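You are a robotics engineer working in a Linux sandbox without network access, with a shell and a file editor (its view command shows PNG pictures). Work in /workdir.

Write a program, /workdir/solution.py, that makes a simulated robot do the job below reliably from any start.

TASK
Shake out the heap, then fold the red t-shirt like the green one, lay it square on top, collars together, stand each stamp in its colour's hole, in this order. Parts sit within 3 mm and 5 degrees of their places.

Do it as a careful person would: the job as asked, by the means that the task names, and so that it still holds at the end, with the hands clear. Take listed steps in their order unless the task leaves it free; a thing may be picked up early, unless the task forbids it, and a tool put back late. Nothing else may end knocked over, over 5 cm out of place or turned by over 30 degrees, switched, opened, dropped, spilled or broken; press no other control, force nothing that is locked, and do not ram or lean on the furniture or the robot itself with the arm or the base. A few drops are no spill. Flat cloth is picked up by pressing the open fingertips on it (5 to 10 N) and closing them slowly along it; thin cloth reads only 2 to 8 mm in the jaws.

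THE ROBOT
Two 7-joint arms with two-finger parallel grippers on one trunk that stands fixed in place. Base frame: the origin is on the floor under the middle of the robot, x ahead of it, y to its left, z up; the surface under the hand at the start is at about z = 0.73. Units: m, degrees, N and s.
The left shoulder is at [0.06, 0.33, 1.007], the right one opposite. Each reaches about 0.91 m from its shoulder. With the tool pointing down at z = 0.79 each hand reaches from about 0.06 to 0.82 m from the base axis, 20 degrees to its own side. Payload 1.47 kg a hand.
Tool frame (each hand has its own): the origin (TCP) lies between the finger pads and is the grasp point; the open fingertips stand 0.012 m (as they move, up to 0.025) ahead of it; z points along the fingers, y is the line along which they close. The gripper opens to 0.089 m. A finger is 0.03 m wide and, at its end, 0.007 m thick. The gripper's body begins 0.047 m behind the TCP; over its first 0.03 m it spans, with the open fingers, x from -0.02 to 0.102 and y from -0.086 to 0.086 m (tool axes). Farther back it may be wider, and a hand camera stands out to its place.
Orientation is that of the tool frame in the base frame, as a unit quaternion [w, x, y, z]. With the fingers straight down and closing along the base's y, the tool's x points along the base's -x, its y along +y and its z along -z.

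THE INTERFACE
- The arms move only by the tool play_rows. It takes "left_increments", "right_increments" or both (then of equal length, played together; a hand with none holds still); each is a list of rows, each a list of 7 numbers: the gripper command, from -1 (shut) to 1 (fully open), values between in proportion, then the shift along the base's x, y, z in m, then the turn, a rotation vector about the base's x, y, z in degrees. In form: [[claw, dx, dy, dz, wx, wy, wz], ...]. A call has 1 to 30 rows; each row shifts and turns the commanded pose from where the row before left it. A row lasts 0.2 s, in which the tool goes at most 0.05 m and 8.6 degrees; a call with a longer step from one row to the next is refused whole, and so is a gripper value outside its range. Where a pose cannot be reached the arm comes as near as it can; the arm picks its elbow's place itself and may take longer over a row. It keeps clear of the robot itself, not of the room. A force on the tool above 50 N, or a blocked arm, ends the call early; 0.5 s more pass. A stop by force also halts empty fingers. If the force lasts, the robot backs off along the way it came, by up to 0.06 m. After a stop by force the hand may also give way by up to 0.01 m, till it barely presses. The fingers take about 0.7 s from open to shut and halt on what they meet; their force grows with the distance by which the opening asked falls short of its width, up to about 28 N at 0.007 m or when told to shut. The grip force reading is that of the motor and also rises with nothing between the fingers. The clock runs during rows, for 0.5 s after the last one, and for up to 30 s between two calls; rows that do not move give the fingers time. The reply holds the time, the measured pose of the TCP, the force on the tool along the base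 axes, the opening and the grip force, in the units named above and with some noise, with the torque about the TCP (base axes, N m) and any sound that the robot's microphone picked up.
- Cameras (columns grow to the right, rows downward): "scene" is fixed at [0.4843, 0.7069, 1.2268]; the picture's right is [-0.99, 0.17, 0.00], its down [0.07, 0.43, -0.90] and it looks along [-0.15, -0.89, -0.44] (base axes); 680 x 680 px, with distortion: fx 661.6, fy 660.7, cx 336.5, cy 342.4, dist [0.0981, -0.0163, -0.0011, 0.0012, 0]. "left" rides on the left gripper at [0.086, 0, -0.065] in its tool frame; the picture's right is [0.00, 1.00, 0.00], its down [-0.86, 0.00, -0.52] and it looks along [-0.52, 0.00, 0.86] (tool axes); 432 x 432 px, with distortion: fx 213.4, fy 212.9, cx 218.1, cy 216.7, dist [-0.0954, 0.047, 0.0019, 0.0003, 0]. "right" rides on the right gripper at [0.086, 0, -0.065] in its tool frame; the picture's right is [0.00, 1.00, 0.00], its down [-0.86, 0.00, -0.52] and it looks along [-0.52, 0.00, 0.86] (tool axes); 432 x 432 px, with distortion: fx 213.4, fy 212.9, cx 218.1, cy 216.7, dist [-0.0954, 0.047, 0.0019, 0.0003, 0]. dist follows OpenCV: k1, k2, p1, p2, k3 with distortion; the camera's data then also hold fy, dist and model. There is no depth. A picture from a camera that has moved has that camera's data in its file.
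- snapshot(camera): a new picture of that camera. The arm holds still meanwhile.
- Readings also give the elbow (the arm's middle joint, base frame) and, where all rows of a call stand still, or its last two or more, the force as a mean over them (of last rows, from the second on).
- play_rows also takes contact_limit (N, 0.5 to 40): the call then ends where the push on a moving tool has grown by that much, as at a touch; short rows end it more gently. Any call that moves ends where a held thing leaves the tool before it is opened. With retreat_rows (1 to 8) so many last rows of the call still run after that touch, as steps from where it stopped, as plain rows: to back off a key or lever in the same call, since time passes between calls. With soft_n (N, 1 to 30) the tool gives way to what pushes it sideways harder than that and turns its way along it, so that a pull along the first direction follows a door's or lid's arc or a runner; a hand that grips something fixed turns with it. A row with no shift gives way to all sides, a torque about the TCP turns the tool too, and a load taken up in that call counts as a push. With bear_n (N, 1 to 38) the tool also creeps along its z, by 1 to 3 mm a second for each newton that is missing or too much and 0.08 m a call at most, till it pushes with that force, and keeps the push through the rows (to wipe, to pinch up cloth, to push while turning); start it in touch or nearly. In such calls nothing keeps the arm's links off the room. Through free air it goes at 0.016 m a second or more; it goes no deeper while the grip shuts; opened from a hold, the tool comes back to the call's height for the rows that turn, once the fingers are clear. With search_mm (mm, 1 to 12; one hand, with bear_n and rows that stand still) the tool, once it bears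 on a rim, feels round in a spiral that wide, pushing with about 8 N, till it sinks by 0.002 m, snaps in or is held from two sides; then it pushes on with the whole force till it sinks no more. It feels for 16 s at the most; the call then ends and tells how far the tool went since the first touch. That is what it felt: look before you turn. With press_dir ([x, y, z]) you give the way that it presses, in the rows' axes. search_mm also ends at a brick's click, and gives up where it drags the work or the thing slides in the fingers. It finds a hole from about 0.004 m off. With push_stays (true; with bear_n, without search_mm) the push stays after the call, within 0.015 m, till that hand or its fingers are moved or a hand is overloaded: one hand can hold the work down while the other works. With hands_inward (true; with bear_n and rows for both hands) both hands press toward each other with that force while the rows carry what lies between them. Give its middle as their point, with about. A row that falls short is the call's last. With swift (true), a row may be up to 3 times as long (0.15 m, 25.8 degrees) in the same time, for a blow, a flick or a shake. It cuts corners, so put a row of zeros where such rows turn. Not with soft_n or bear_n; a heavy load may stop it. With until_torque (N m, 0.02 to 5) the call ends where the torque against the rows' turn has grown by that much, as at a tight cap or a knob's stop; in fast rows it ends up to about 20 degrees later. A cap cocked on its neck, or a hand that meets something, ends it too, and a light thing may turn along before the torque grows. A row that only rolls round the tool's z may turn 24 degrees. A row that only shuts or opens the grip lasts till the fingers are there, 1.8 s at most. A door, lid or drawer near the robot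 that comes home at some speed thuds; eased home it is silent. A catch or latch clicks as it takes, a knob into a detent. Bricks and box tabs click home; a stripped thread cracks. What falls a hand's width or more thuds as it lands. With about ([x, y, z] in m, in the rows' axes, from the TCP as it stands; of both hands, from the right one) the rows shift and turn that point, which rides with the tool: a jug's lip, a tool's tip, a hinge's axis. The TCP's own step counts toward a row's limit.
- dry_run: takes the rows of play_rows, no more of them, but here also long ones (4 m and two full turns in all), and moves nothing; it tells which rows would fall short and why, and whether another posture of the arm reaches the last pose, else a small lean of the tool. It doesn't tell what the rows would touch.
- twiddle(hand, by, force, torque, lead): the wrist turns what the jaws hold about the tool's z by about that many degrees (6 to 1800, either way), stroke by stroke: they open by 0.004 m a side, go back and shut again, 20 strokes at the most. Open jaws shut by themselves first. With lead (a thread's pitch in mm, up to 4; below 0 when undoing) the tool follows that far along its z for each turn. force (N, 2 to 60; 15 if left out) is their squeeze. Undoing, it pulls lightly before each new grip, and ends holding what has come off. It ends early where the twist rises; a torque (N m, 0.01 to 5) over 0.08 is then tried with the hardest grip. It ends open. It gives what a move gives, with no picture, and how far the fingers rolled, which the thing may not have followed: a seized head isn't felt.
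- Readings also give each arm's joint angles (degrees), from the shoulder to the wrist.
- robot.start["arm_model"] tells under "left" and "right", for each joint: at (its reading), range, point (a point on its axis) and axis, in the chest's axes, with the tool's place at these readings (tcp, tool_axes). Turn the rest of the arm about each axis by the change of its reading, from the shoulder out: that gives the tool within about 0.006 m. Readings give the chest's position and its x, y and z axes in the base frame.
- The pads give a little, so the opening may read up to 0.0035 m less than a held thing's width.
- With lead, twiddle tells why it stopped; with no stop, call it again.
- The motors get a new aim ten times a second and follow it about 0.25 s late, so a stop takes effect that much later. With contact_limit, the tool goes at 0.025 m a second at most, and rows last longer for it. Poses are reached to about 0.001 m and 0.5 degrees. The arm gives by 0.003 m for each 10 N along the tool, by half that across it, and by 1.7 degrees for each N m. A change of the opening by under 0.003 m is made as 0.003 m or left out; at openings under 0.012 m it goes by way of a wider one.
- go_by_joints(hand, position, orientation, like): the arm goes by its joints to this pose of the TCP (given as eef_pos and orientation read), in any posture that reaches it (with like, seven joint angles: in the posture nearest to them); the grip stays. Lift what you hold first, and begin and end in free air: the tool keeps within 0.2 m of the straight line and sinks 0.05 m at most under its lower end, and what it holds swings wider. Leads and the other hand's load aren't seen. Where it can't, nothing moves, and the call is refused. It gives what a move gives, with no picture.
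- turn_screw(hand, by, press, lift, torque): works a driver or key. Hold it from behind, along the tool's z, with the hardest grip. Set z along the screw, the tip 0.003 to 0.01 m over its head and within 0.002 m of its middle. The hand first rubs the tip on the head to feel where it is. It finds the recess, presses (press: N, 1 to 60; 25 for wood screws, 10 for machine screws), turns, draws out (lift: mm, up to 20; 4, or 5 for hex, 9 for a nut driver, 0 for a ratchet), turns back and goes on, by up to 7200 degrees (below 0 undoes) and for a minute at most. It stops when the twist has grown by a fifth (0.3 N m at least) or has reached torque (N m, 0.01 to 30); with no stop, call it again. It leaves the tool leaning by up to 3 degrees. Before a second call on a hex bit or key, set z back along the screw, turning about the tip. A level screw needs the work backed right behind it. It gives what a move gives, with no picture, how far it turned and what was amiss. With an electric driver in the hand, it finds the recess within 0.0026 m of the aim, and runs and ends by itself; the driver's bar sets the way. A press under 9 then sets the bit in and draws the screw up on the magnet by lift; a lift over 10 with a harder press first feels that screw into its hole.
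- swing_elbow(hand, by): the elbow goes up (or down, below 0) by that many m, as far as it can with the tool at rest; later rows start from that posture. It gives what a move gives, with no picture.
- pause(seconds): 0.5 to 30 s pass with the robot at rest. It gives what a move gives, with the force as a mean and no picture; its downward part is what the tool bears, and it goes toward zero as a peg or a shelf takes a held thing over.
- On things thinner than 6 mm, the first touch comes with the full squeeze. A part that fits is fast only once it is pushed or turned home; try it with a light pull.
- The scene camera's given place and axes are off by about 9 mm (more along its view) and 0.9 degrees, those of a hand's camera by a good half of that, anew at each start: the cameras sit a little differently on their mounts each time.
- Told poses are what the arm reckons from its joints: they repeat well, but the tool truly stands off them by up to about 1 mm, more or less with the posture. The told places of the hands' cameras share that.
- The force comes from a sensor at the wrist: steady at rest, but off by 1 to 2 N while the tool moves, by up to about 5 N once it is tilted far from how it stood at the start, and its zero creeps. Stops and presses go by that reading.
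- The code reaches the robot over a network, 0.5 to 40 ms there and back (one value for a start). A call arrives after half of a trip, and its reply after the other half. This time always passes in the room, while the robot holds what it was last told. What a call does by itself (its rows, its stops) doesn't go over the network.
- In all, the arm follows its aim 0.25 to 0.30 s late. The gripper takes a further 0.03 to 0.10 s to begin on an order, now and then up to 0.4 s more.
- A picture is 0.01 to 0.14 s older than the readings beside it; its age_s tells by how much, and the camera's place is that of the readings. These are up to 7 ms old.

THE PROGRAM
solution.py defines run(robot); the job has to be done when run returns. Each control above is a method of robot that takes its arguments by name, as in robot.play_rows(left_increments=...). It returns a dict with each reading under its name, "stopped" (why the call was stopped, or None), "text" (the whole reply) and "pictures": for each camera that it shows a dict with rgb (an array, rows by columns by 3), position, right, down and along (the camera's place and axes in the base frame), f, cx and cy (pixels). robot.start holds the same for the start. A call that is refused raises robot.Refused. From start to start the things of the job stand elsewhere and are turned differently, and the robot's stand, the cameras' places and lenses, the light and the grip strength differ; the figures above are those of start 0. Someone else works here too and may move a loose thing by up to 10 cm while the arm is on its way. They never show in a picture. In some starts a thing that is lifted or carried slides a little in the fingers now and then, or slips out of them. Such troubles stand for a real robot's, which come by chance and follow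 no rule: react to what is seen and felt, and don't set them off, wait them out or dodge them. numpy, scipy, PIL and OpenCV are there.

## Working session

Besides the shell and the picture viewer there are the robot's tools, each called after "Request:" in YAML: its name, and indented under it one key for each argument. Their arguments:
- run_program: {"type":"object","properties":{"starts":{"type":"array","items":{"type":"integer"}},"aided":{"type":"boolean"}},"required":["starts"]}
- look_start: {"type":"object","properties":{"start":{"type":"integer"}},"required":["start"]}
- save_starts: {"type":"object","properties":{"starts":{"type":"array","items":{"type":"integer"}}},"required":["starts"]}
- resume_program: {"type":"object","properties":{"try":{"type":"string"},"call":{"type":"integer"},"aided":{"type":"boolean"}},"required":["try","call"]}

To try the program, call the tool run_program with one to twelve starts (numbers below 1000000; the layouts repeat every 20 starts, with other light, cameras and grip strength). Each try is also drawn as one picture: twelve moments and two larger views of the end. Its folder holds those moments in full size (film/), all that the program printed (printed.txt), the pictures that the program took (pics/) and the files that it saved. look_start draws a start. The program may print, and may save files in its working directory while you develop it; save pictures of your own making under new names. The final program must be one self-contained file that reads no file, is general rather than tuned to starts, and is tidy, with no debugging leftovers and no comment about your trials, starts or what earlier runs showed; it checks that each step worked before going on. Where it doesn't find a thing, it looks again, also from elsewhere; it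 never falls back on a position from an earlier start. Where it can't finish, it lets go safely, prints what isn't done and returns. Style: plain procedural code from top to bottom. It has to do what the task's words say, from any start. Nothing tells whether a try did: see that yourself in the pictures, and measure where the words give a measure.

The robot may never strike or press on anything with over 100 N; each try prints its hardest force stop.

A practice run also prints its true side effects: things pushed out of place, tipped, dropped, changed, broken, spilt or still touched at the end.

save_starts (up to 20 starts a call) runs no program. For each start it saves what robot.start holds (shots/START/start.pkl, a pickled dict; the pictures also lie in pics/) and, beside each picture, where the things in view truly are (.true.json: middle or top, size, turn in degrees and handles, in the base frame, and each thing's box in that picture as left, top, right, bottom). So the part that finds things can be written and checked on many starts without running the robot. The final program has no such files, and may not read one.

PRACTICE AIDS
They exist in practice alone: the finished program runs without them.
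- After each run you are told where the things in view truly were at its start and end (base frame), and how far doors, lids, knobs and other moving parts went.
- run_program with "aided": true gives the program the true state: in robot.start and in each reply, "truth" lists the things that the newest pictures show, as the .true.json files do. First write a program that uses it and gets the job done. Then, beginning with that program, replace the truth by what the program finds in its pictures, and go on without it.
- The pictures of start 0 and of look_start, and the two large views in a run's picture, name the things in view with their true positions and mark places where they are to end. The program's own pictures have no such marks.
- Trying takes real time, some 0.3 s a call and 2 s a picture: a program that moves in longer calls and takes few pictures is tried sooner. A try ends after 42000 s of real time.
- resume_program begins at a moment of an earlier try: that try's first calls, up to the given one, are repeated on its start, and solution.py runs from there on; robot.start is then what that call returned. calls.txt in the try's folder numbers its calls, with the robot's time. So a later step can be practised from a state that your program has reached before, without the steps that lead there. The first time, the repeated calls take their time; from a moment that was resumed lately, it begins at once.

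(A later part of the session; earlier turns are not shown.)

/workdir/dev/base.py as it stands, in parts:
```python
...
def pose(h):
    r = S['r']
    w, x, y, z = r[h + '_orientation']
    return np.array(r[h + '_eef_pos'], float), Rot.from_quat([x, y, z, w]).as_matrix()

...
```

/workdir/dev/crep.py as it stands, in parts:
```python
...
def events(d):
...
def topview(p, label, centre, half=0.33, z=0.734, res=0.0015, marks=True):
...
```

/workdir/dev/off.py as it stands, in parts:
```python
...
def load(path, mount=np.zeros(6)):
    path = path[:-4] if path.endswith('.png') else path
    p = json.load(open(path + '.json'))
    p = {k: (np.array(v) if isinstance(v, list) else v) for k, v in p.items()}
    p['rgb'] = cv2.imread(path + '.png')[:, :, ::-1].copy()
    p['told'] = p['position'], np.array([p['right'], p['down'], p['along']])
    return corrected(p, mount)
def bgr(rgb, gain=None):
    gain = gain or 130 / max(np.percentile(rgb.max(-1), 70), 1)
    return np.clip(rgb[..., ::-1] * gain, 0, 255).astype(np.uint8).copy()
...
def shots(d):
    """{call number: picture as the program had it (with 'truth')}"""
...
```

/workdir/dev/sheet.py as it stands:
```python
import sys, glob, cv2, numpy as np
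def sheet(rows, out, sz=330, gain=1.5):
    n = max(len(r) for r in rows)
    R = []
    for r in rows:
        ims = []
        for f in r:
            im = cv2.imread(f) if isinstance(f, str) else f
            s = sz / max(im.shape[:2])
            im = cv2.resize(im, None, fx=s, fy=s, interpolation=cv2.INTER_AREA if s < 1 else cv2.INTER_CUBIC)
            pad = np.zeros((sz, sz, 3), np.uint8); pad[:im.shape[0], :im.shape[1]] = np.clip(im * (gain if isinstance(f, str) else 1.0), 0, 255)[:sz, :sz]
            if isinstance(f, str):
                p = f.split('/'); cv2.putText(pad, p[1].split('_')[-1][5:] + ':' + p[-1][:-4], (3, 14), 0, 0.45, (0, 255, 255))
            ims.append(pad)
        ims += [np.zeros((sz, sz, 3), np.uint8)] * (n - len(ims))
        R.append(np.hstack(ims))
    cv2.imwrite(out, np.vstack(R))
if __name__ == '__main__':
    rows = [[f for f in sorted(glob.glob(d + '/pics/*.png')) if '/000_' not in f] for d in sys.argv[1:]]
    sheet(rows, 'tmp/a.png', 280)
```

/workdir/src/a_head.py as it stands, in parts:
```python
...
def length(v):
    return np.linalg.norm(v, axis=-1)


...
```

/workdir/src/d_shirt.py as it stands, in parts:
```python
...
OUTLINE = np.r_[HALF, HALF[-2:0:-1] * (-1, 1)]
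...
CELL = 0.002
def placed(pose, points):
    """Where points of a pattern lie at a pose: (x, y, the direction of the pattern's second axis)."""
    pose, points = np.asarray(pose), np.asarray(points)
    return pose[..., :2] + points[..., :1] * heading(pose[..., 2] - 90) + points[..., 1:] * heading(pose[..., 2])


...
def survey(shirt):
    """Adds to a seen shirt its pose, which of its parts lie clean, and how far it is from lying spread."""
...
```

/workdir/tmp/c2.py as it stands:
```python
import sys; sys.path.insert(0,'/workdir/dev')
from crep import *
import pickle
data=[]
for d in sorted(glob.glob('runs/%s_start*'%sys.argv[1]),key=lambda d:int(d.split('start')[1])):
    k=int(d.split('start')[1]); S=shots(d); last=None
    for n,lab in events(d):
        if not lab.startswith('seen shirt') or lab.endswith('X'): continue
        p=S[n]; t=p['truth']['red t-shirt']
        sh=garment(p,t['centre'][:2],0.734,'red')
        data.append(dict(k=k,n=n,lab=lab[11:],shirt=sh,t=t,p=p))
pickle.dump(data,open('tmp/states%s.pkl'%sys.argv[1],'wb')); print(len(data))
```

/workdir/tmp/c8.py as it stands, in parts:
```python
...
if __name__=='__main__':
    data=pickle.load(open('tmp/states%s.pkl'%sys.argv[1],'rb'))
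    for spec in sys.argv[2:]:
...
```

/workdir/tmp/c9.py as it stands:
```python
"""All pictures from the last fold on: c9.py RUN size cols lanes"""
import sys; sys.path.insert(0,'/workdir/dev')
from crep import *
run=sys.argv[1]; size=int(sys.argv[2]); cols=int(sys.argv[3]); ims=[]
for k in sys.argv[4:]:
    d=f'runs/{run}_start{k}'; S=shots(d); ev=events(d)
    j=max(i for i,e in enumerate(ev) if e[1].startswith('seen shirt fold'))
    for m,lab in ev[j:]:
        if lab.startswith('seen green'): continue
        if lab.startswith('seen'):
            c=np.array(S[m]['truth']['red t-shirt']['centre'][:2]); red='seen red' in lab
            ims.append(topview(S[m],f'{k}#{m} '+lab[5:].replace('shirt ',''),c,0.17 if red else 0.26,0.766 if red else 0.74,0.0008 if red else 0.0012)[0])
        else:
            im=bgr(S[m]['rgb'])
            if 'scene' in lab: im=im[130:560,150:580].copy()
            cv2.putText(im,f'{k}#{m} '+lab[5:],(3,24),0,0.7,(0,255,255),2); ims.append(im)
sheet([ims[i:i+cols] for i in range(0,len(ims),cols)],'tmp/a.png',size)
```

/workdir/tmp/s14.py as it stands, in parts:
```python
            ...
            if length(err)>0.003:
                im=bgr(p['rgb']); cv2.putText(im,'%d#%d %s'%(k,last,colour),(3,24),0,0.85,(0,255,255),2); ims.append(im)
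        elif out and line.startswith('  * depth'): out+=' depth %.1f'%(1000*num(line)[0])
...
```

```bash
cd /workdir; sed -i 's|    k=int(d.split(.start.)\[1\]); S=shots(d); last=None|    if not os.path.exists(d+"/calls.pkl"): continue\n    k=int(d.split("start")[1]); S=shots(d); last=None|; s|^import pickle|import pickle, os|' tmp/c2.py; python3 tmp/c2.py 012; cat dev/off.py; cat dev/cfake.py; python3 dev/crep.py 012 200 0 10 11 12 14 15 16 17
```

```text
102
"""Offline access to the program's functions and to saved pictures."""
import sys, glob, json, pickle, os
sys.path.insert(0, '/workdir/dev')
import numpy as np, cv2
np.set_printoptions(precision=4, suppress=True, linewidth=220)
def note(*a, **k): pass
for _f in sorted(glob.glob('/workdir/src/*.py')):
    exec(compile(open(_f).read(), _f, 'exec'))
from sheet import sheet
def load(path, mount=np.zeros(6)):
    path = path[:-4] if path.endswith('.png') else path
    p = json.load(open(path + '.json'))
    p = {k: (np.array(v) if isinstance(v, list) else v) for k, v in p.items()}
    p['rgb'] = cv2.imread(path + '.png')[:, :, ::-1].copy()
    p['told'] = p['position'], np.array([p['right'], p['down'], p['along']])
    return corrected(p, mount)
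def bgr(rgb, gain=None):
    gain = gain or 130 / max(np.percentile(rgb.max(-1), 70), 1)
    return np.clip(rgb[..., ::-1] * gain, 0, 255).astype(np.uint8).copy()
def calls(d):
    f = open(d + '/calls.pkl', 'rb'); out = []
    while True:
        try: out.append(pickle.load(f))
        except EOFError: return out
def shots(d):
    """{call number: picture as the program had it (with 'truth')}"""
    cs = calls(d); files = [f for f in sorted(glob.glob(d + '/pics/*.png')) if '/000_' not in f]
    out = {}
    snaps = [(i + 1, c) for i, c in enumerate(cs) if c[0] == 'snapshot']
    for (n, c), f in zip(snaps, files):
        cam = c[1]['camera']; st = c[3]
        p = load(f, st['mount'].get(cam, np.zeros(6))); p['white'] = (st['white'] or {}).get(cam); p['cam'] = cam
        p['truth'] = {t['name']: t for t in c[2].get('truth', [])}; p['rings'] = st['rings']
        out[n] = p
    return out
def use_model(k):
    st = pickle.load(open(f'/workdir/shots/{k % 20}/start.pkl', 'rb'))
    state.update(reply=st, model=st['arm_model'], chest=np.array(st['chest position']), wall=-0.48 - 0.2 * (k % 20 == 13))
    state['aim'] = {h: measured(h, at(yaw=0, width=WIDE)) for h in HANDS}
    return st
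"""Kinematic robot + a crude one-layer cloth + flat-shaded pictures: for code paths only."""
import sys; sys.path.insert(0, '/workdir/dev')
import off
from kfake import *
from scipy.spatial import Delaunay
WHITE = np.array([200., 195, 185])
def paint(t, v=0.55): return tuple(float(x) for x in np.array(dict(zip(COLOURS, TINTS), wood=WOOD, white=np.ones(3) / 3)[t]) * 3 * WHITE * v)
class CFake(KFake):
    def __init__(s, k, seed=0, flat=None):
        super().__init__(k)
        s.dy = -0.2 * (k == 13); rng = np.random.default_rng(seed)
        rim = along(np.r_[OUTLINE, OUTLINE[:1]], 0.02); poly = OUTLINE.astype(np.float32)
        G = grid((-0.24, 0.0), (0.25, 0.44), 0.02).reshape(-1, 2)
        G = G[[cv2.pointPolygonTest(poly, tuple(map(float, p)), True) > 0.011 for p in G]]
        s.uv = np.r_[rim, G]; T = Delaunay(s.uv + rng.normal(0, 1e-5, s.uv.shape)).simplices
        s.T = T[[cv2.pointPolygonTest(poly, tuple(map(float, p)), True) > 0.0005 for p in s.uv[T].mean(1)]]
        E = np.unique(np.sort(np.r_[s.T[:, :2], s.T[:, 1:], s.T[:, ::2]], 1), axis=0)
        n = len(s.uv); s.E = E; s.L = length(s.uv[E[:, 0]] - s.uv[E[:, 1]])
        D = np.zeros((len(E), n)); D[np.arange(len(E)), E[:, 0]] = 1; D[np.arange(len(E)), E[:, 1]] = -1
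        import scipy.sparse as sp
        s.k = 150.; s.Dt = sp.csr_matrix(D.T); s.A = np.eye(n) + s.k * D.T @ D
        s.pins = {}; s.factor()
        if flat is not None:
            s.x = np.c_[placed(flat, s.uv), np.full(n, TABLE)]
        else:
            p = s.uv - (0, 0.2)
            for _ in range(3):
                d = heading(rng.uniform(0, 360)); c = np.median(p @ d); p = p - 2 * np.maximum(p @ d - c - 0.02, 0)[:, None] * d
            s.x = np.c_[p - p.mean(0) + (0.42, 0.155 + s.dy), np.full(n, TABLE)]
        s.v = np.zeros((n, 3)); s.awake = 0; s.cost = 0; s.film = []; s.prev = {}
    def factor(s):
        s.idx = np.concatenate([p[0] for p in s.pins.values()] + [np.zeros(0, int)]).astype(int)
        A = s.A.copy(); A[s.idx, s.idx] += 3000; s.inv = np.linalg.inv(A).astype(np.float32)
    def width(s, h): return s.w[h] if s.w[h] > 0.005 else 0.004 * (h in s.pins)
    def row(s, kw):
        for h in HANDS:
            if s.w[h] < 0.005 and s.prev.get(h, (0, 0, 1))[2] >= 0.005:
                q = s.R[h].inv().apply(s.x - s.p[h])
                idx = np.where((np.abs(q[:, 0]) < 0.017) & (np.abs(q[:, 1]) < 0.019) & (q[:, 2] < 0.04) & (q[:, 2] > 0))[0]
                if len(idx): s.pins[h] = idx, q[idx] * (1, 0.9, 1); s.factor()
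            if s.w[h] > 0.005 and h in s.pins: del s.pins[h]; s.factor()
        now = {h: s.R[h].apply(q) + s.p[h] for h, (i, q) in s.pins.items()}
        s.awake = 6 if s.pins else s.awake - 1
        if s.awake > 0:
            s.cost += 0.2; goal = np.concatenate(list(now.values()) + [np.zeros((0, 3))]); was = s.x[s.idx].copy(); N = 12; dt = 0.2 / N
            for i in range(N):
                y = s.x + dt * s.v * 0.95 + (0, 0, -9.8 * dt * dt); x = y.copy(); tgt = was + (goal - was) * (i + 1) / N; f = np.zeros_like(x)
                for it in range(8):
                    d = x[s.E[:, 0]] - x[s.E[:, 1]]; l = length(d) + 1e-9
                    b = y + f + s.k * (s.Dt @ (d * (s.L / l)[:, None])); b[s.idx] += 3000 * tgt
                    x = s.x + s.inv @ (b - s.A @ s.x - np.bincount(s.idx, minlength=len(x))[:, None] * 3000 * s.x).astype(np.float32)
                    f[:, 2] = np.maximum(f[:, 2] + (TABLE - x[:, 2]) * 1.0, 0)
                    t = f[:, :2] - (x - s.x)[:, :2]; f[:, :2] = t * np.minimum(1, 0.6 * f[:, 2] / (length(t) + 1e-12))[:, None]
                x[:, 2] = np.maximum(x[:, 2], TABLE)
                s.v = (x - s.x) / dt; s.x = x
        else: s.v *= 0
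        s.prev = {h: (0, 0, s.w[h]) for h in HANDS}
        if kw.get('contact_limit') and len(s.pins) == 2:
            m = [s.uv[s.pins[h][0]].mean(0) for h in HANDS]
            if length(now['left'].mean(0) - now['right'].mean(0)) > length(m[0] - m[1]): return 'touch'
    def snapshot(s, camera):
        p = s.camera(camera); p['place'] = p['position']; p['axes'] = np.array([p['right'], p['down'], p['along']])
        im = np.zeros((432, 432, 3), np.uint8); im[:] = paint('wood')
        def fill(xy, z, col):
            px = project(p, xy, z)
            if px.min() > -2000: cv2.fillPoly(im, [np.round(px * 16).astype(np.int32)], col, cv2.LINE_AA, 4)
        box = lambda c, a, b: along(np.array(c) + np.array([(-a, -b), (a, -b), (a, b), (-a, b), (-a, -b)]), 0.02)
        disc = lambda c, r: np.array(c) + r * heading(np.arange(0, 360, 10))
        fill(box((0.367, -0.128 + s.dy), 0.145, 0.025), STRIP_Z, paint('white', 1))
        for i, c in enumerate(COLOURS): fill(disc((0.482 - 0.0462 * i, -0.128 + s.dy), 0.02), STRIP_Z, paint(c))
        fill(box((0.367, -0.268 + s.dy), 0.108, 0.088), STRIP_Z - 0.004, paint('green')); fill(disc((0.325, -0.268 + s.dy), 0.04), STRIP_Z, paint('white', 1))
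        X = s.x[s.T]; U = s.uv[s.T]
        cr = lambda a: (a[:, 1, 0] - a[:, 0, 0]) * (a[:, 2, 1] - a[:, 0, 1]) - (a[:, 1, 1] - a[:, 0, 1]) * (a[:, 2, 0] - a[:, 0, 0])
        front = cr(X) * cr(U) < 0; flake = front & (length(U.mean(1) - (0, 0.26)) < 0.045)
        for i in np.argsort(flake): fill(X[i, :, :2], X[i, :, 2] + 0.004, paint('white', 1) if flake[i] else paint('red', 0.5 if front[i] else 0.35))
        for side in (1, -1):
            c = np.array([(a, side * (s.w[camera] / 2 + b), c) for a in (-0.015, 0.015) for b in (0, 0.012) for c in (-0.03, 0.018)])
            c = s.R[camera].apply(c) + s.p[camera]; px = project(p, c[:, :2], c[:, 2]); px = px[px.min(1) > -2000]
            if len(px) > 2: cv2.fillConvexPoly(im, cv2.convexHull(px.astype(np.int32)), (25, 25, 25))
        p['rgb'] = im
        if s.p[camera][2] > 1.0: s.film.append(im[..., ::-1].copy())
        return dict(pictures={camera: p})
def start(k, seed=0, flat=None):
    r = CFake(k, seed, flat); st = r.start
    state.clear()
    state.update(robot=r, reply=r.reply(), model=st['arm_model'], chest=np.array(st['chest position']), mount={h: np.zeros(6) for h in HANDS},
                 white={h: WHITE for h in HANDS}, wall=-0.484 + r.dy, began=time.time(), grips=[],
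                 rings={c: np.array((0.482 - 0.0462 * i, -0.128 + r.dy)) for i, c in enumerate(COLOURS)})
    state['aim'] = {h: measured(h, at(yaw=0, width=WIDE)) for h in HANDS}
    for h in HANDS:
        room, plan = best_plan({h: [from_home(h, at(HOME[h][:2], HOME[h][2], 180, (0, 0), WIDE))]}); begin_plan(plan)
    return r
def verbose(*a):
    print(*[round(v, 4) if isinstance(v, float) else v for v in a], flush=True)
if __name__ == '__main__':
    k, seed = int(sys.argv[1]), int(sys.argv[2])
    show = ('SHIRT', 'STEP', 'FOLDED', 'PILE', 'LAID', 'stretched', 'option')
    off.note = lambda *a: verbose(*(a[:3] if a[0] == 'option' else a)) if a[0] in show else None
    flat = [float(v) for v in sys.argv[3:]] or None
    P.update(eval(os.environ.get('P', '{}')))
    r = start(k, seed, flat); t = time.time()
    da = off.spreading_step
    def cheat(shirt, step, side):
        ok = da(shirt, step, side)
        if ok and step in ('side', 'hem', 'shoulders'):
            x = r.x[:, :2] - r.x[:, :2].mean(0); fits = []
            for m in (1, -1):
                u = (r.uv - r.uv.mean(0)) * (m, 1)
                th = np.degrees(np.arctan2((u[:, 0] * x[:, 1] - u[:, 1] * x[:, 0]).sum(), (u * x).sum())) + 90
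                fits.append(placed((*r.x[:, :2].mean(0), th), u))
            r.x[:, :2] = min(fits, key=lambda f: length(f - r.x[:, :2]).mean())
        return ok
    off.spreading_step = cheat
    try: fold_shirt()
    finally:
        print('cloth s', round(r.cost), 'robot s', round(r.r['t']), 'real', round(time.time() - t), 'worst', np.min(r.worst, 0)[:3], np.max(r.worst, 0)[3])
        sheet([r.film[i:i + 7] for i in range(0, len(r.film), 7)], '/workdir/tmp/f%d.png' % seed, 260)
```

View /workdir/tmp/a.png

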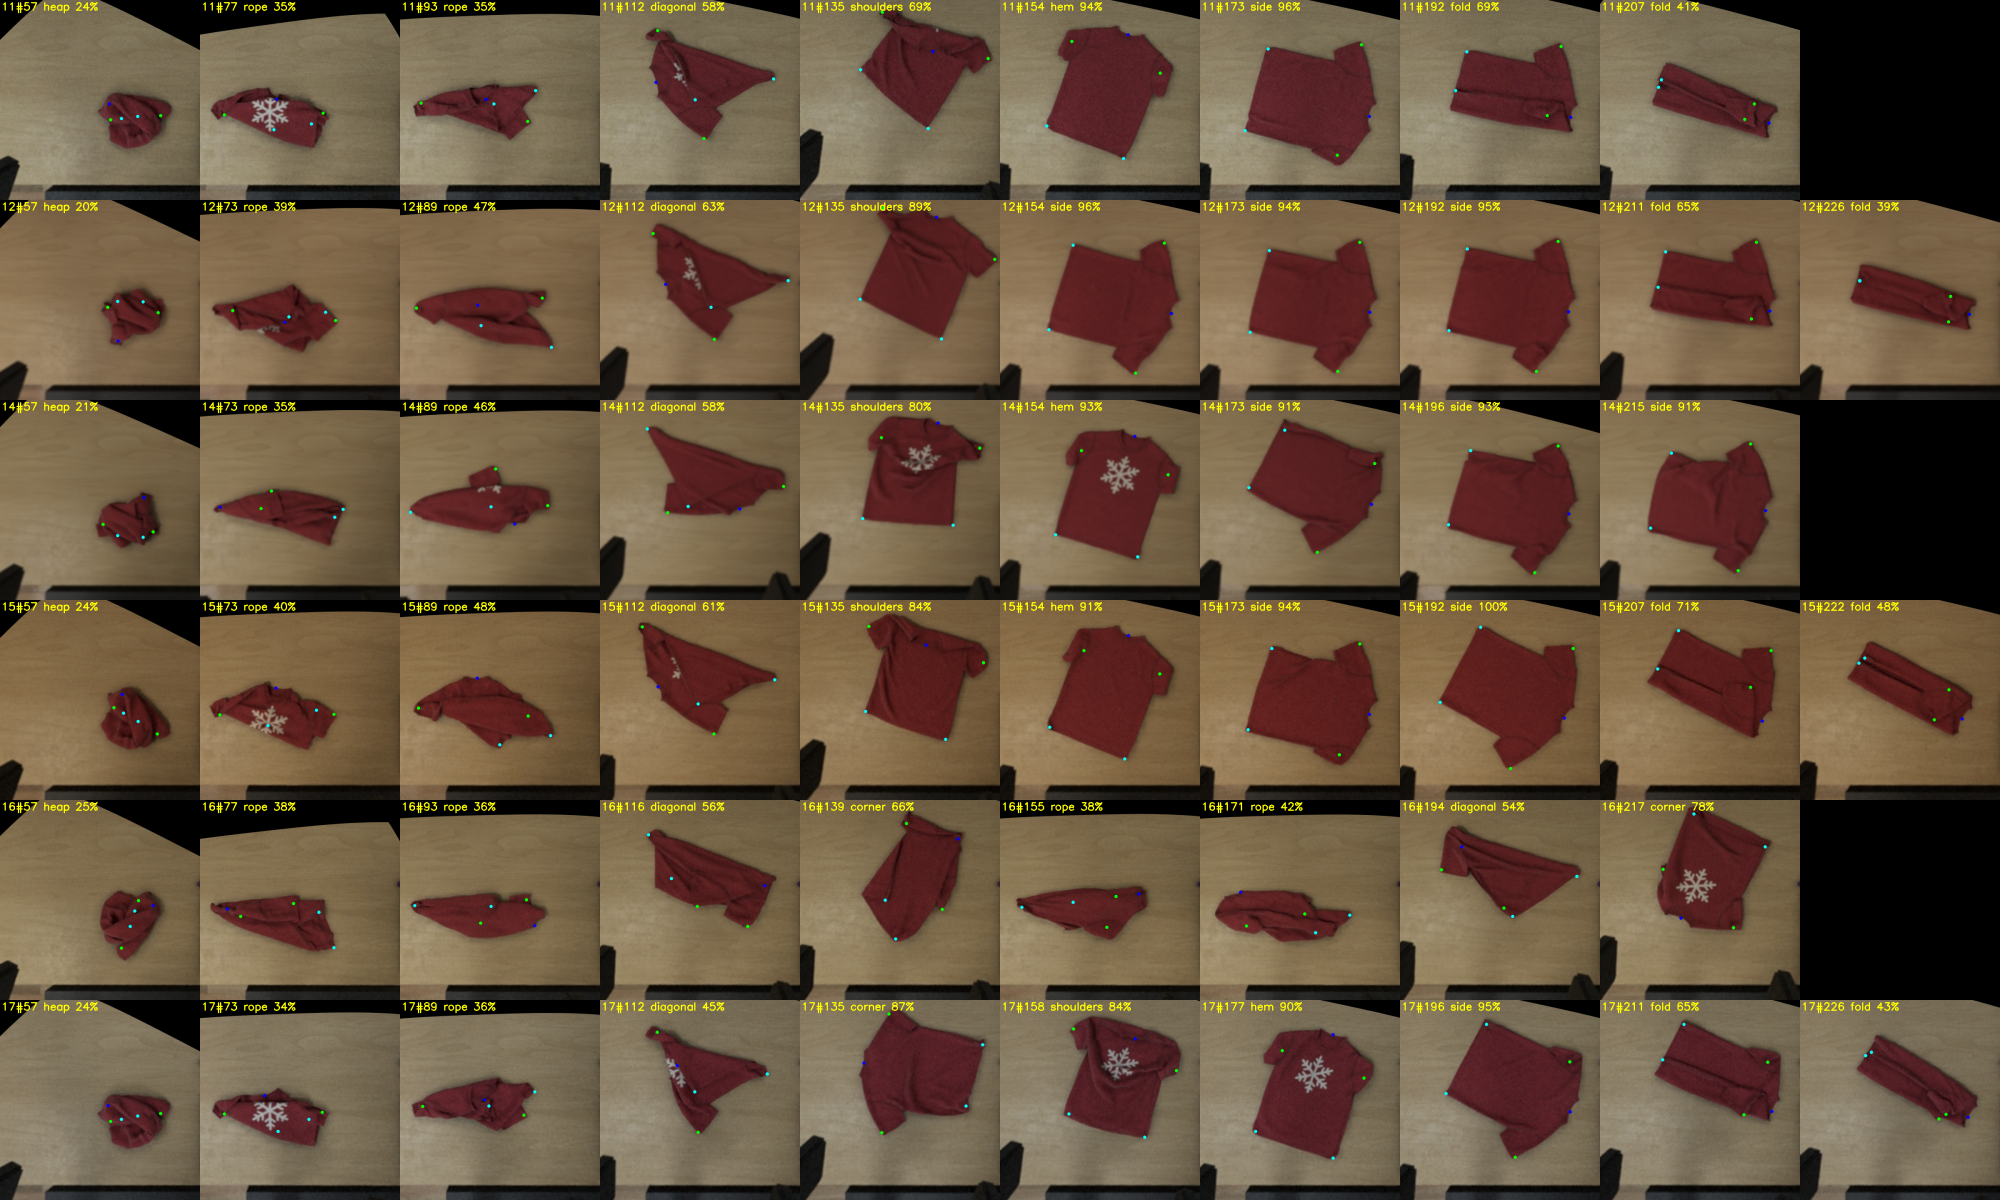

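```bash
cd /workdir; cat > tmp/c4.py <<'EOF'
"""c4.py RUN cond cols size"""
import sys; sys.path.insert(0,'/workdir/dev')
from crep import *
data=pickle.load(open('tmp/states%s.pkl'%sys.argv[1],'rb')); ims=[]; cols=int(sys.argv[3])
for e in data:
    sh=e['shirt']; A=len(sh['cloth'])*CELL**2; lab=e['lab']
    if not eval(sys.argv[2]): continue
    survey(sh); pose=sh['pose']
    im,pix=topview(e['p'],'%d#%d %s'%(e['k'],e['n'],e['lab'][:4]),sh['cloth'].mean(0),0.29,res=0.0012)
    cv2.polylines(im,[pix(placed(pose,OUTLINE))],True,(200,200,200))
    cv2.putText(im,'m=%.1f s=%.0f,%.0f th=%.0f'%(min(sh['misfit']*1000,99),sh['sleeves'][1]*1000,sh['sleeves'][-1]*1000,pose[2]%360),(3,470),0,0.8,(0,255,255),2); ims.append(im)
print(len(ims))
sheet([ims[i:i+cols] for i in range(0,len(ims),cols)],'tmp/a.png',int(sys.argv[4]))
EOF
python3 tmp/c4.py 012 "lab.startswith('side')" 5 400
```

```text
14
```

View /workdir/tmp/a.png

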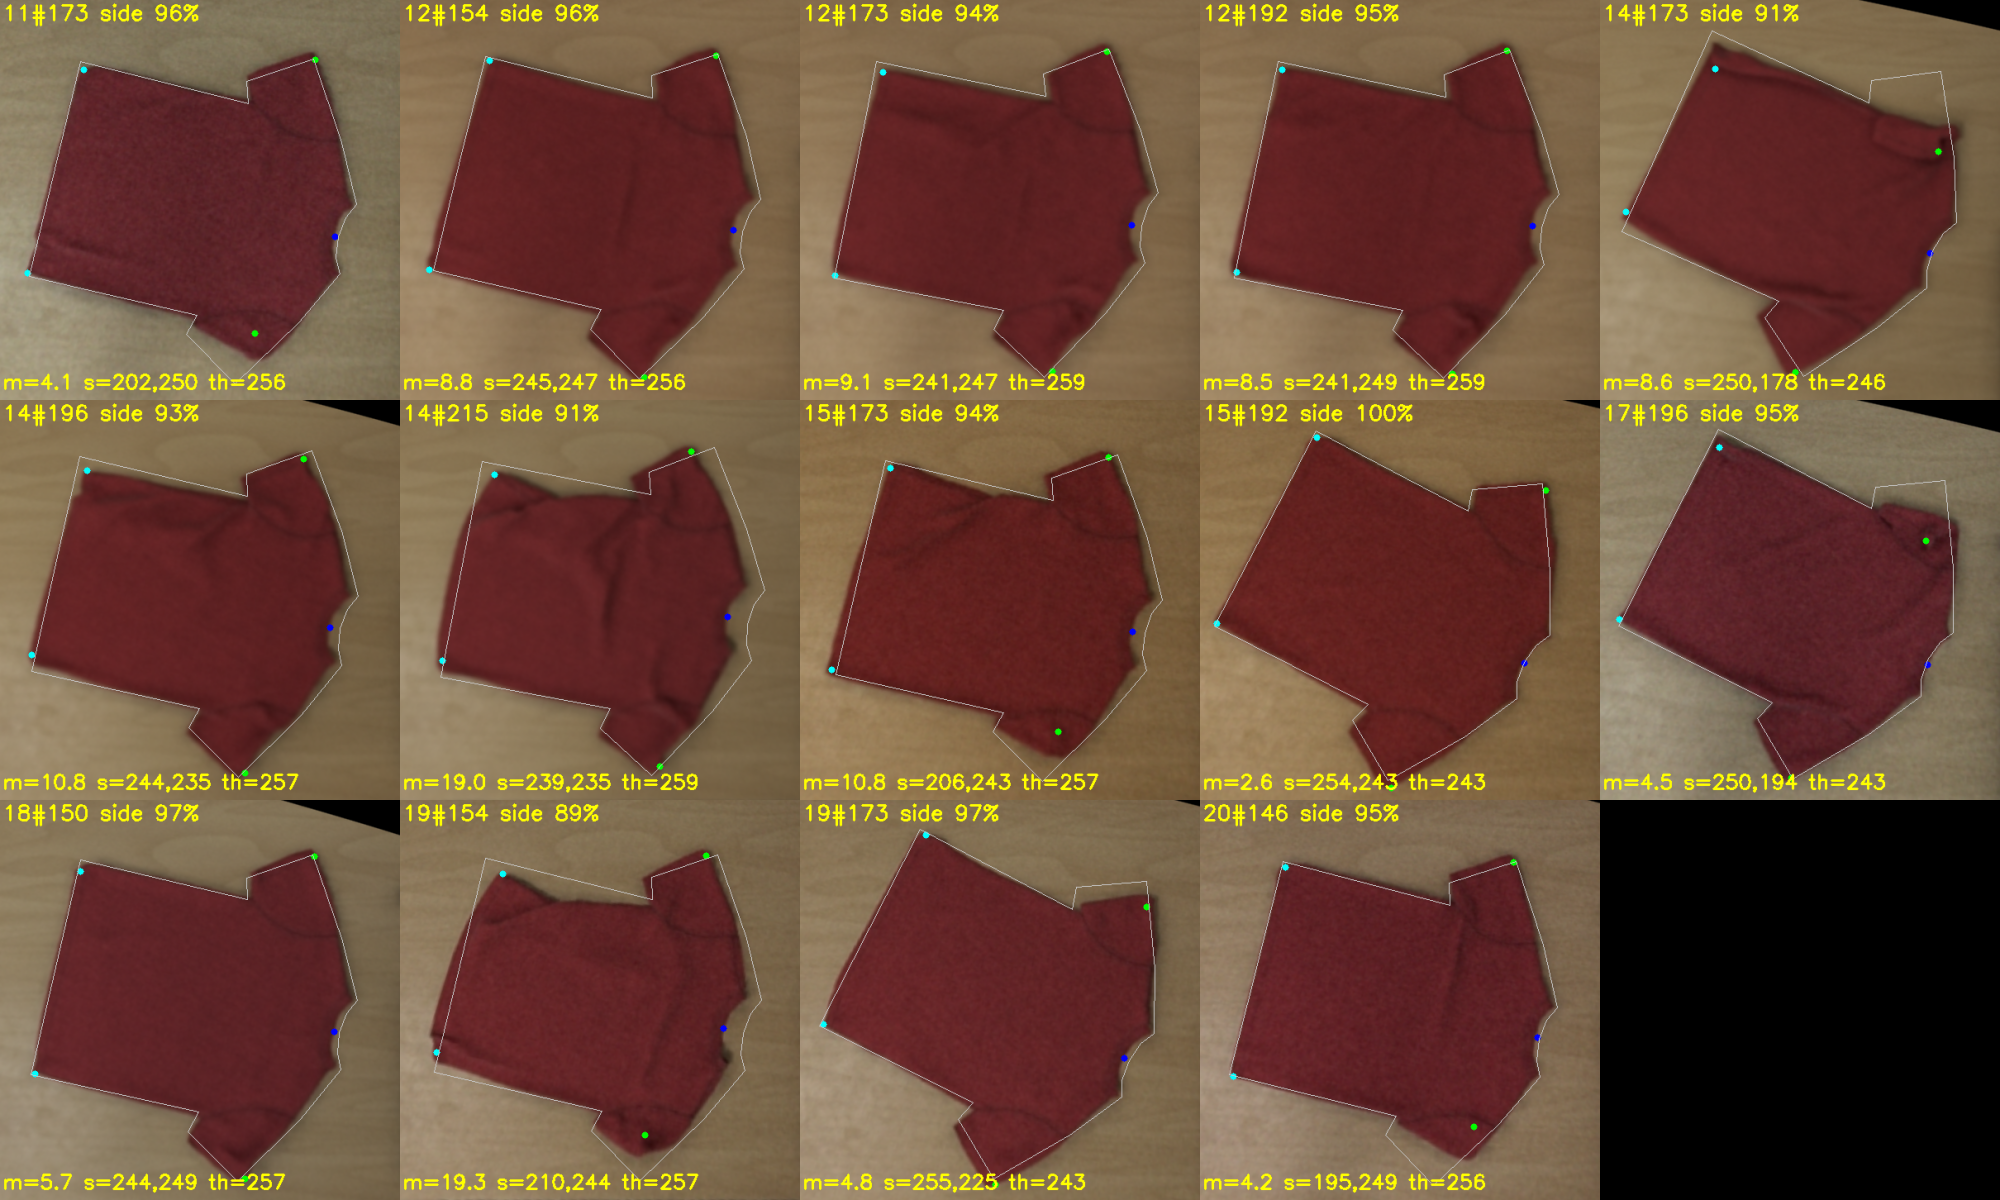

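```bash
cd /workdir; python3 - <<'EOF'
import json,glob,pickle,numpy as np,sys
sys.path.insert(0,'dev')
for k in range(20):
    f=sorted(glob.glob(f'shots/{k}/pics/*scene.true.json'))[0]
    T=json.load(open(f)); T=T if isinstance(T,list) else T.get('things',T)
    g=[t for t in T if 'shirt' in t['name']]
    if k==0: print(g)
    print(k,[(t['name'][:3],t.get('size'),t.get('turn')) for t in g])
from off import *
data=pickle.load(open('tmp/states012.pkl','rb'))
for e in data:
    t=e['t']
    if t['lies_open']>0.88:
        c=np.array(t['own_corners']); n=np.array(t['neck'])
        print(e['k'],e['n'],e['lab'],t['lies_open'],'hem',length(c[0]-c[1]).round(3),'len',length((c[0]+c[1])/2-n).round(3),'span',length(c[2]-c[3]).round(3), 'area',len(e['shirt']['cloth'])*4e-6)
print(t)
EOF
```

```text
[{'name': 'red t-shirt', 'centre': [0.429, 0.168, 0.758], 'corners': [[0.328, 0.217, 0.741], [0.348, 0.072, 0.737], [0.523, 0.135, 0.768], [0.53, 0.232, 0.742]], 'top_z': 0.803, 'own_corners': [[0.465, 0.223, 0.732], [0.373, 0.222, 0.732], [0.338, 0.201, 0.731], [0.52, 0.186, 0.731]], 'lies_open': 0.2, 'neck': [0.379, 0.08, 0.732], 'box': [182, 432, 399, 583]}, {'name': 'folded green t-shirt', 'centre': [0.367, -0.268, 0.744], 'size': [0.189, 0.229, 0.021], 'yaw': -91.0, 'tilt': 0, 'foot_top_z': [0.734, 0.755], 'box': [234, 303, 372, 361]}]
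0 [('red', None, None), ('fol', [0.189, 0.229, 0.021], None)]
1 [('red', None, None), ('fol', [0.189, 0.229, 0.021], None)]
2 [('red', None, None), ('fol', [0.189, 0.229, 0.021], None)]
3 [('red', None, None), ('fol', [0.189, 0.229, 0.021], None)]
4 [('red', None, None), ('fol', [0.189, 0.229, 0.021], None)]
5 [('red', None, None), ('fol', [0.189, 0.229, 0.021], None)]
6 [('red', None, None), ('fol', [0.189, 0.229, 0.021], None)]
7 [('red', None, None), ('fol', [0.189, 0.229, 0.021], None)]
8 [('red', None, None), ('fol', [0.189, 0.229, 0.021], None)]
9 [('red', None, None), ('fol', [0.189, 0.229, 0.021], None)]
10 [('red', None, None), ('fol', [0.189, 0.229, 0.021], None)]
11 [('red', None, None), ('fol', [0.189, 0.229, 0.021], None)]
12 [('red', None, None), ('fol', [0.189, 0.229, 0.021], None)]
13 [('red', None, None), ('fol', [0.189, 0.229, 0.021], None)]
14 [('red', None, None), ('fol', [0.189, 0.229, 0.021], None)]
15 [('red', None, None), ('fol', [0.189, 0.229, 0.021], None)]
16 [('red', None, None), ('fol', [0.189, 0.229, 0.021], None)]
17 [('red', None, None), ('fol', [0.189, 0.229, 0.021], None)]
18 [('red', None, None), ('fol', [0.189, 0.229, 0.021], None)]
19 [('red', None, None), ('fol', [0.189, 0.229, 0.021], None)]
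11 154 hem 0.94 hem 0.3 len 0.417 span 0.338 area 0.14207999999999998
11 173 side 0.96 hem 0.306 len 0.417 span 0.406 area 0.144896
12 135 shoulders 0.89 hem 0.325 len 0.388 span 0.444 area 0.132844
12 154 side 0.96 hem 0.317 len 0.408 span 0.478 area 0.14407999999999999
12 173 side 0.94 hem 0.303 len 0.403 span 0.472 area 0.14154
12 192 side 0.95 hem 0.301 len 0.405 span 0.476 area 0.142624
14 154 hem 0.93 hem 0.306 len 0.417 span 0.323 area 0.140252
14 173 side 0.91 hem 0.245 len 0.41 span 0.382 area 0.135768
14 196 side 0.93 hem 0.279 len 0.404 span 0.464 area 0.139488
14 215 side 0.91 hem 0.28 len 0.383 span 0.459 area 0.135828
15 154 hem 0.91 hem 0.294 len 0.415 span 0.287 area 0.137964
15 173 side 0.94 hem 0.304 len 0.404 span 0.405 area 0.14183199999999999
15 192 side 1.0 hem 0.307 len 0.421 span 0.487 area 0.15045999999999998
17 177 hem 0.9 hem 0.295 len 0.42 span 0.309 area 0.13698
17 196 side 0.95 hem 0.289 len 0.42 span 0.397 area 0.1426
18 127 hem 0.95 hem 0.309 len 0.419 span 0.367 area 0.142344
18 150 side 0.97 hem 0.301 len 0.41 span 0.479 area 0.14672
19 135 shoulders 0.92 hem 0.3 len 0.4 span 0.356 area 0.13849999999999998
19 154 side 0.89 hem 0.276 len 0.381 span 0.415 area 0.133288
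19 173 side 0.97 hem 0.312 len 0.407 span 0.459 area 0.14607599999999998
20 127 hem 0.93 hem 0.317 len 0.418 span 0.322 area 0.139512
20 146 side 0.95 hem 0.313 len 0.415 span 0.388 area 0.143788
24 209 diagonal 0.91 hem 0.313 len 0.391 span 0.48 area 0.13684
{'name': 'red t-shirt', 'centre': [0.637, 0.011, 0.736], 'corners': [[0.465, -0.084, 0.74], [0.679, -0.241, 0.742], [0.834, 0.148, 0.734], [0.707, 0.254, 0.738]], 'top_z': 0.762, 'own_corners': [[0.713, 0.254, 0.747], [0.721, 0.072, 0.746], [0.66, -0.23, 0.751], [0.43, 0.134, 0.732]], 'lies_open': 0.79, 'neck': [0.495, -0.115, 0.732]}
```

```bash
cd /workdir; python3 - <<'EOF'
import sys; sys.path.insert(0,'/workdir/dev')
from crep import *
rows=[]
for spec in '15#173 19#154 14#215 18#150 15#192 19#173'.split():
    k,n=map(int,spec.split('#')); d=f'runs/012_start{k}'; S=shots(d); ev=events(d)
    i=[e[0] for e in ev].index(n); j=i-1
    while not ev[j][1].startswith('seen'): j-=1
    row=[]
    for m,lab in ev[j:i+1]:
        if lab.startswith('seen'):
            c=np.array(S[m]['truth']['red t-shirt']['centre'][:2]); row.append(topview(S[m],f'{k}#{m} '+lab[11:],c,0.33)[0])
        else:
            im=bgr(S[m]['rgb']); cv2.putText(im,lab[5:],(3,24),0,0.85,(0,255,255),2); row.append(im)
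    rows.append(row)
rows=[rows[i]+rows[i+1] for i in (0,2,4)]
rows=[[r[0],r[1],r[3],r[4],r[5],r[7]] for r in rows]
sheet(rows,'tmp/a.png',330)
EOF
grep -A22 "^#154 " runs/012_start15/log.txt | cut -c1-260 | head -60;  sed -n '/^#160 /,/^#173 /p' runs/012_start15/log.txt | cut -c1-260
```

```text
#154 SNAP left
#155 play_rows n=6 t=284.2 dt=1.8 real=1 | l [0.44   0.4006 1.0998] w=0.0884 F=[-0.2, 0.4, 0.3] J=[-9, -17, -1, 113, 0, 85, -23]
  * SEEN shirt
  * TRUE {'centre': [0.541, 0.235, 0.735], 'corners': [[0.275, 0.18, 0.742], [0.603, 0.01, 0.74], [0.741, 0.343, 0.743], [0.392, 0.452, 0.741]], 'top_z': 0.758, 'own_corners': [[0.278, 0.181, 0.732], [0.392, 0.452, 0.741], [0.669, 0.329, 0.731], [0.585, 0.055,
  * SHIRT 5 hem area 0.138 print 0 [  0.3307   0.3172 -21.012 ] misfit 0.0044580074 hems [1, -1] collar True sleeves 0.2018 0.1935
  * option -0.0063 0.0672 {'left': (array([  0.2882,   0.1826,   0.756 , -69.9445,   0.    ,  -0.    ,   0.036 ]), array([-10., -17.,  -0., 113.,  -0.,  85., 100.])), 'right': (array([  0.5933,   0.0192,   0.756 , 183.21  ,  -0.    ,  -0.    ,   0.036 ]), arra
#156 go_by_joints n=0 t=290.5 dt=6.3 real=4 | l [0.4402 0.4004 1.0995] w=0.0884 F=[0.2, 0.5, 0.4] J=[-12, -17, 1, 113, 0, 84, 99]
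#157 go_by_joints n=0 t=293.6 dt=3.1 real=3 | r [ 0.5198 -0.2697  1.1203] w=0.0889 F=[0.2, -0.2, 0.0] J=[25, -2, -17, 94, -1, 88, 5]
#158 play_rows n=11 t=296.3 dt=2.7 real=2 | l [0.2871 0.1825 0.8443] w=0.0361 F=[0.1, 0.5, 0.1] J=[7, -32, 29, 165, 21, 46, 127] | r [0.5923 0.0189 0.8437] w=0.0361 F=[0.3, -0.2, 0.0] J=[37, 40, -5, 81, 3, 59, 28]
#159 SNAP left
  * differ left 0.0355
#160 SNAP right
  * differ right 0.0651
#161 play_rows n=4 t=298.2 dt=1.9 real=17 | l [0.2883 0.182  0.7568] w=0.0361 F=[-0.6, 1.0, 3.6] J=[0, -9, 37, 169, 16, 19, 132] | r [0.5935 0.0195 0.7583] w=0.0363 F=[0.4, -0.3, 5.4] J=[36, 47, -4, 84, 4, 49, 28]
#162 play_rows n=5 t=299.8 dt=1.6 real=47 | l [0.288  0.1819 0.7684] w=0.002 F=[0.6, 0.3, 0.3] J=[2, -13, 36, 168, 19, 23, 130] | r [0.5925 0.019  0.767 ] w=0.0033 F=[-0.2, 0.2, -0.1] J=[36, 46, -4, 83, 4, 51, 28]
#163 play_rows n=18 t=303.9 dt=4.1 real=112 | l [0.6946 0.3436 1.1914] w=0.0024 F=[-0.2, -0.1, -0.1] J=[-8, 16, 8, 68, -3, 72, 29] | r [0.5802 0.0127 1.1903] w=0.0033 F=[0.4, 0.7, -0.5] J=[48, 16, -19, 68, 6, 75, 108]
#164 play_rows n=3 t=305.6 dt=1.7 real=36 | l [0.6984 0.3526 1.1917] w=0.0024 F=[-0.6, -2.2, -0.1] J=[-8, 18, 8, 66, -3, 73, 28] | r [0.5752 0.0032 1.1914] w=0.0033 F=[0.9, 2.6, -0.6] J=[48, 14, -19, 71, 6, 74, 108]
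   > stopped in row 3 (left hand): the force on the tool changed by as much as was asked; the commanded pose now lies on the row's line, as far along as the tool got
  * stretched 0.3705
#165 play_rows n=5 t=308.0 dt=2.4 real=57 | l [0.6977 0.3528 1.1941] w=0.0024 F=[-1.2, -1.7, 2.2] J=[-8, 18, 8, 66, -3, 73, 28] | r [0.5734 0.0047 1.1922] w=0.0033 F=[0.4, 2.7, 0.6] J=[48, 14, -18, 71, 6, 74, 108]
  * PEEK hang
#166 SNAP scene
#167 play_rows n=16 t=311.8 dt=3.8 real=94 | l [0.411  0.4623 0.7635] w=0.0024 F=[-0.9, -2.2, 0.7] J=[-21, 7, 0, 149, 1, 24, 7] | r [0.2882 0.1151 0.7656] w=0.0033 F=[1.3, 1.7, 1.8] J=[70, 24, -8, 122, 5, 34, 138]
#160 SNAP right
  * differ right 0.0651
#161 play_rows n=4 t=298.2 dt=1.9 real=17 | l [0.2883 0.182  0.7568] w=0.0361 F=[-0.6, 1.0, 3.6] J=[0, -9, 37, 169, 16, 19, 132] | r [0.5935 0.0195 0.7583] w=0.0363 F=[0.4, -0.3, 5.4] J=[36, 47, -4, 84, 4, 49, 28]
#162 play_rows n=5 t=299.8 dt=1.6 real=47 | l [0.288  0.1819 0.7684] w=0.002 F=[0.6, 0.3, 0.3] J=[2, -13, 36, 168, 19, 23, 130] | r [0.5925 0.019  0.767 ] w=0.0033 F=[-0.2, 0.2, -0.1] J=[36, 46, -4, 83, 4, 51, 28]
#163 play_rows n=18 t=303.9 dt=4.1 real=112 | l [0.6946 0.3436 1.1914] w=0.0024 F=[-0.2, -0.1, -0.1] J=[-8, 16, 8, 68, -3, 72, 29] | r [0.5802 0.0127 1.1903] w=0.0033 F=[0.4, 0.7, -0.5] J=[48, 16, -19, 68, 6, 75, 108]
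#164 play_rows n=3 t=305.6 dt=1.7 real=36 | l [0.6984 0.3526 1.1917] w=0.0024 F=[-0.6, -2.2, -0.1] J=[-8, 18, 8, 66, -3, 73, 28] | r [0.5752 0.0032 1.1914] w=0.0033 F=[0.9, 2.6, -0.6] J=[48, 14, -19, 71, 6, 74, 108]
   > stopped in row 3 (left hand): the force on the tool changed by as much as was asked; the commanded pose now lies on the row's line, as far along as the tool got
  * stretched 0.3705
#165 play_rows n=5 t=308.0 dt=2.4 real=57 | l [0.6977 0.3528 1.1941] w=0.0024 F=[-1.2, -1.7, 2.2] J=[-8, 18, 8, 66, -3, 73, 28] | r [0.5734 0.0047 1.1922] w=0.0033 F=[0.4, 2.7, 0.6] J=[48, 14, -18, 71, 6, 74, 108]
  * PEEK hang
#166 SNAP scene
#167 play_rows n=16 t=311.8 dt=3.8 real=94 | l [0.411  0.4623 0.7635] w=0.0024 F=[-0.9, -2.2, 0.7] J=[-21, 7, 0, 149, 1, 24, 7] | r [0.2882 0.1151 0.7656] w=0.0033 F=[1.3, 1.7, 1.8] J=[70, 24, -8, 122, 5, 34, 138]
  * PEEK held
#168 SNAP scene
#169 play_rows n=4 t=314.4 dt=2.6 real=60 | l [0.3893 0.4704 0.7639] w=0.0284 F=[0.2, 0.4, 0.2] J=[-22, 4, -1, 152, 0, 23, 5] | r [0.2639 0.1228 0.7639] w=0.0284 F=[0.4, -0.3, 0.0] J=[73, 24, -7, 122, 5, 34, 141]
#170 play_rows n=14 t=318.5 dt=4.1 real=20 | l [0.4401 0.402  1.0998] w=0.0889 F=[-0.1, 0.2, 0.4] J=[-20, -18, 7, 113, 2, 84, 16] | r [ 0.5207 -0.2709  1.1203] w=0.0889 F=[0.5, -0.2, -0.1] J=[48, -2, -39, 94, -2, 88, 87]
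  * STEP side True 1
  * look left [0.51   0.2322] 0.092 [  0.4453   0.2463   1.225  167.7359  14.6577  -3.1863   0.0888] [-10. -17.   0. 113.  -0.  85. -23.]
#171 go_by_joints n=0 t=320.1 dt=1.6 real=1 | l [0.4402 0.3999 1.1001] w=0.0889 F=[0.0, 0.4, 0.2] J=[-10, -18, 0, 113, 0, 84, -23]
#172 play_rows n=7 t=322.1 dt=2.0 real=1 | l [0.4459 0.2468 1.2251] w=0.0889 F=[0.1, 0.4, 0.4] J=[-4, -23, 11, 100, 6, 87, -5]
#173 SNAP left
```

View /workdir/tmp/a.png

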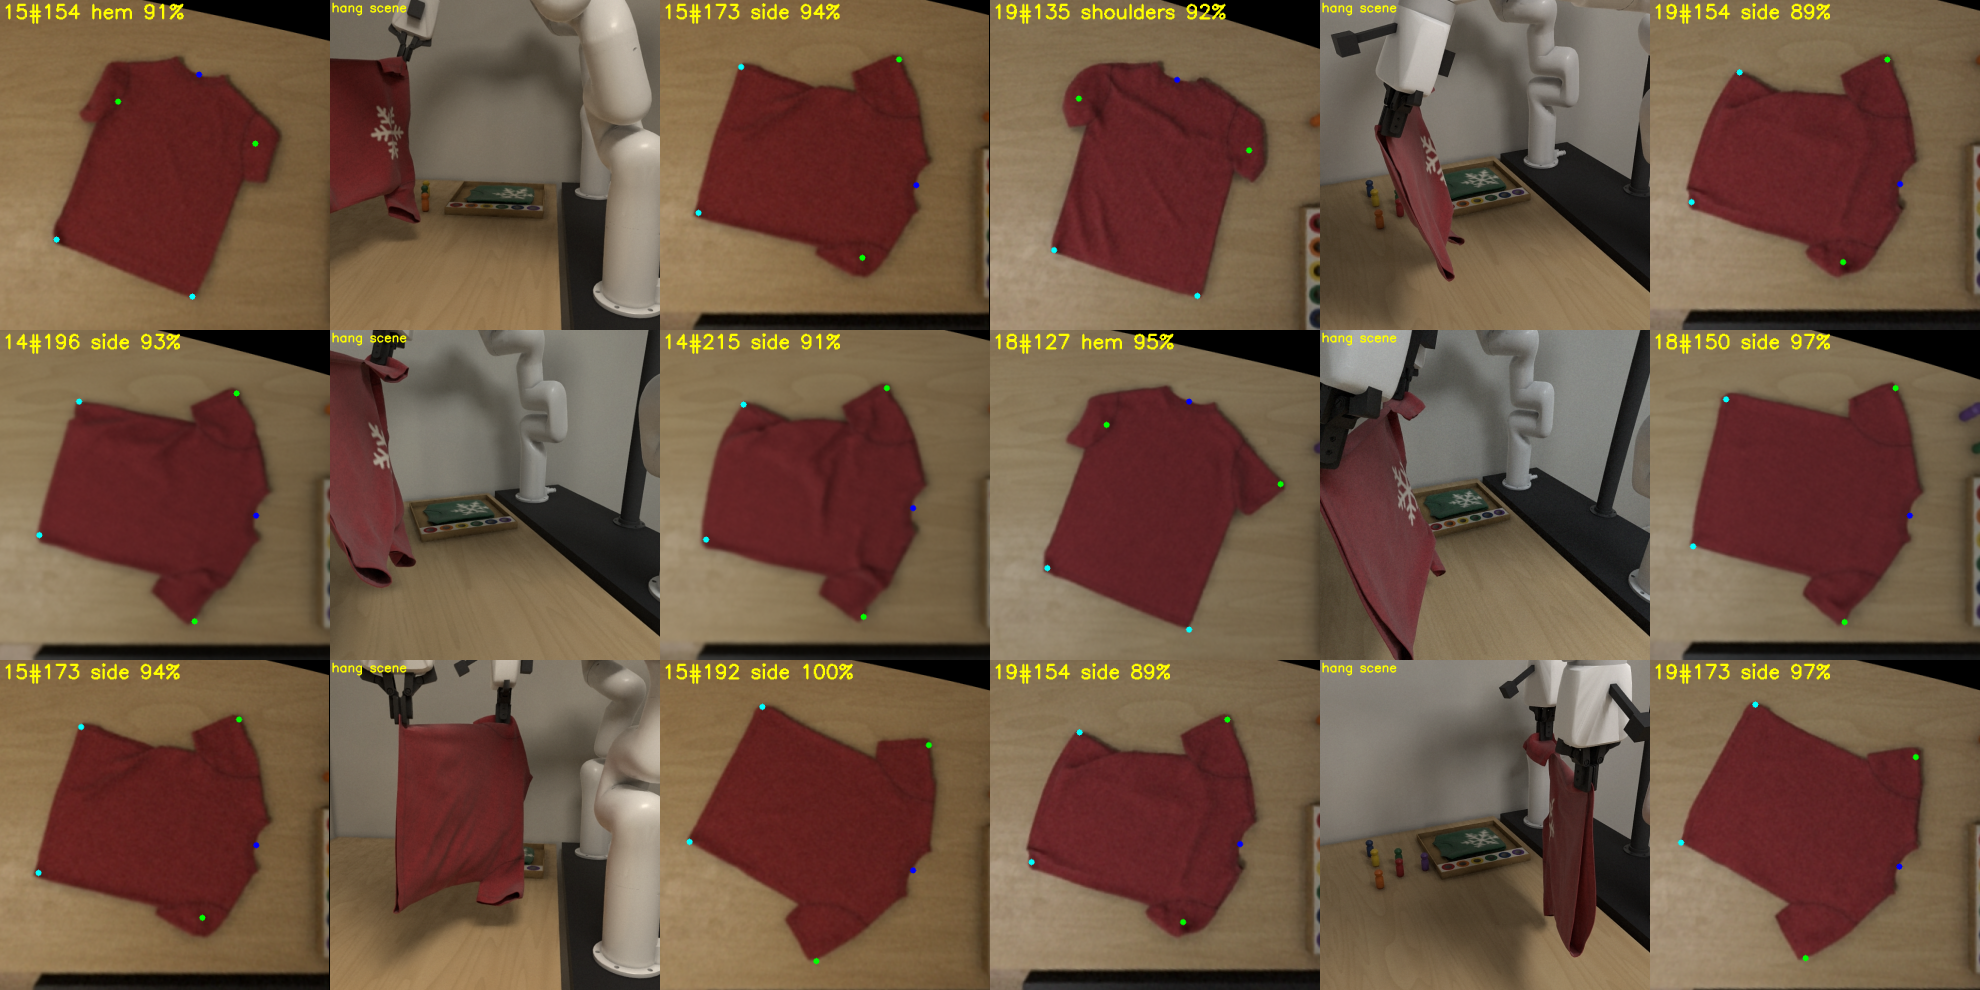

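```bash
cd /workdir; python3 tmp/c9.py 012 330 6 19 11
```

```text
(no output)
```

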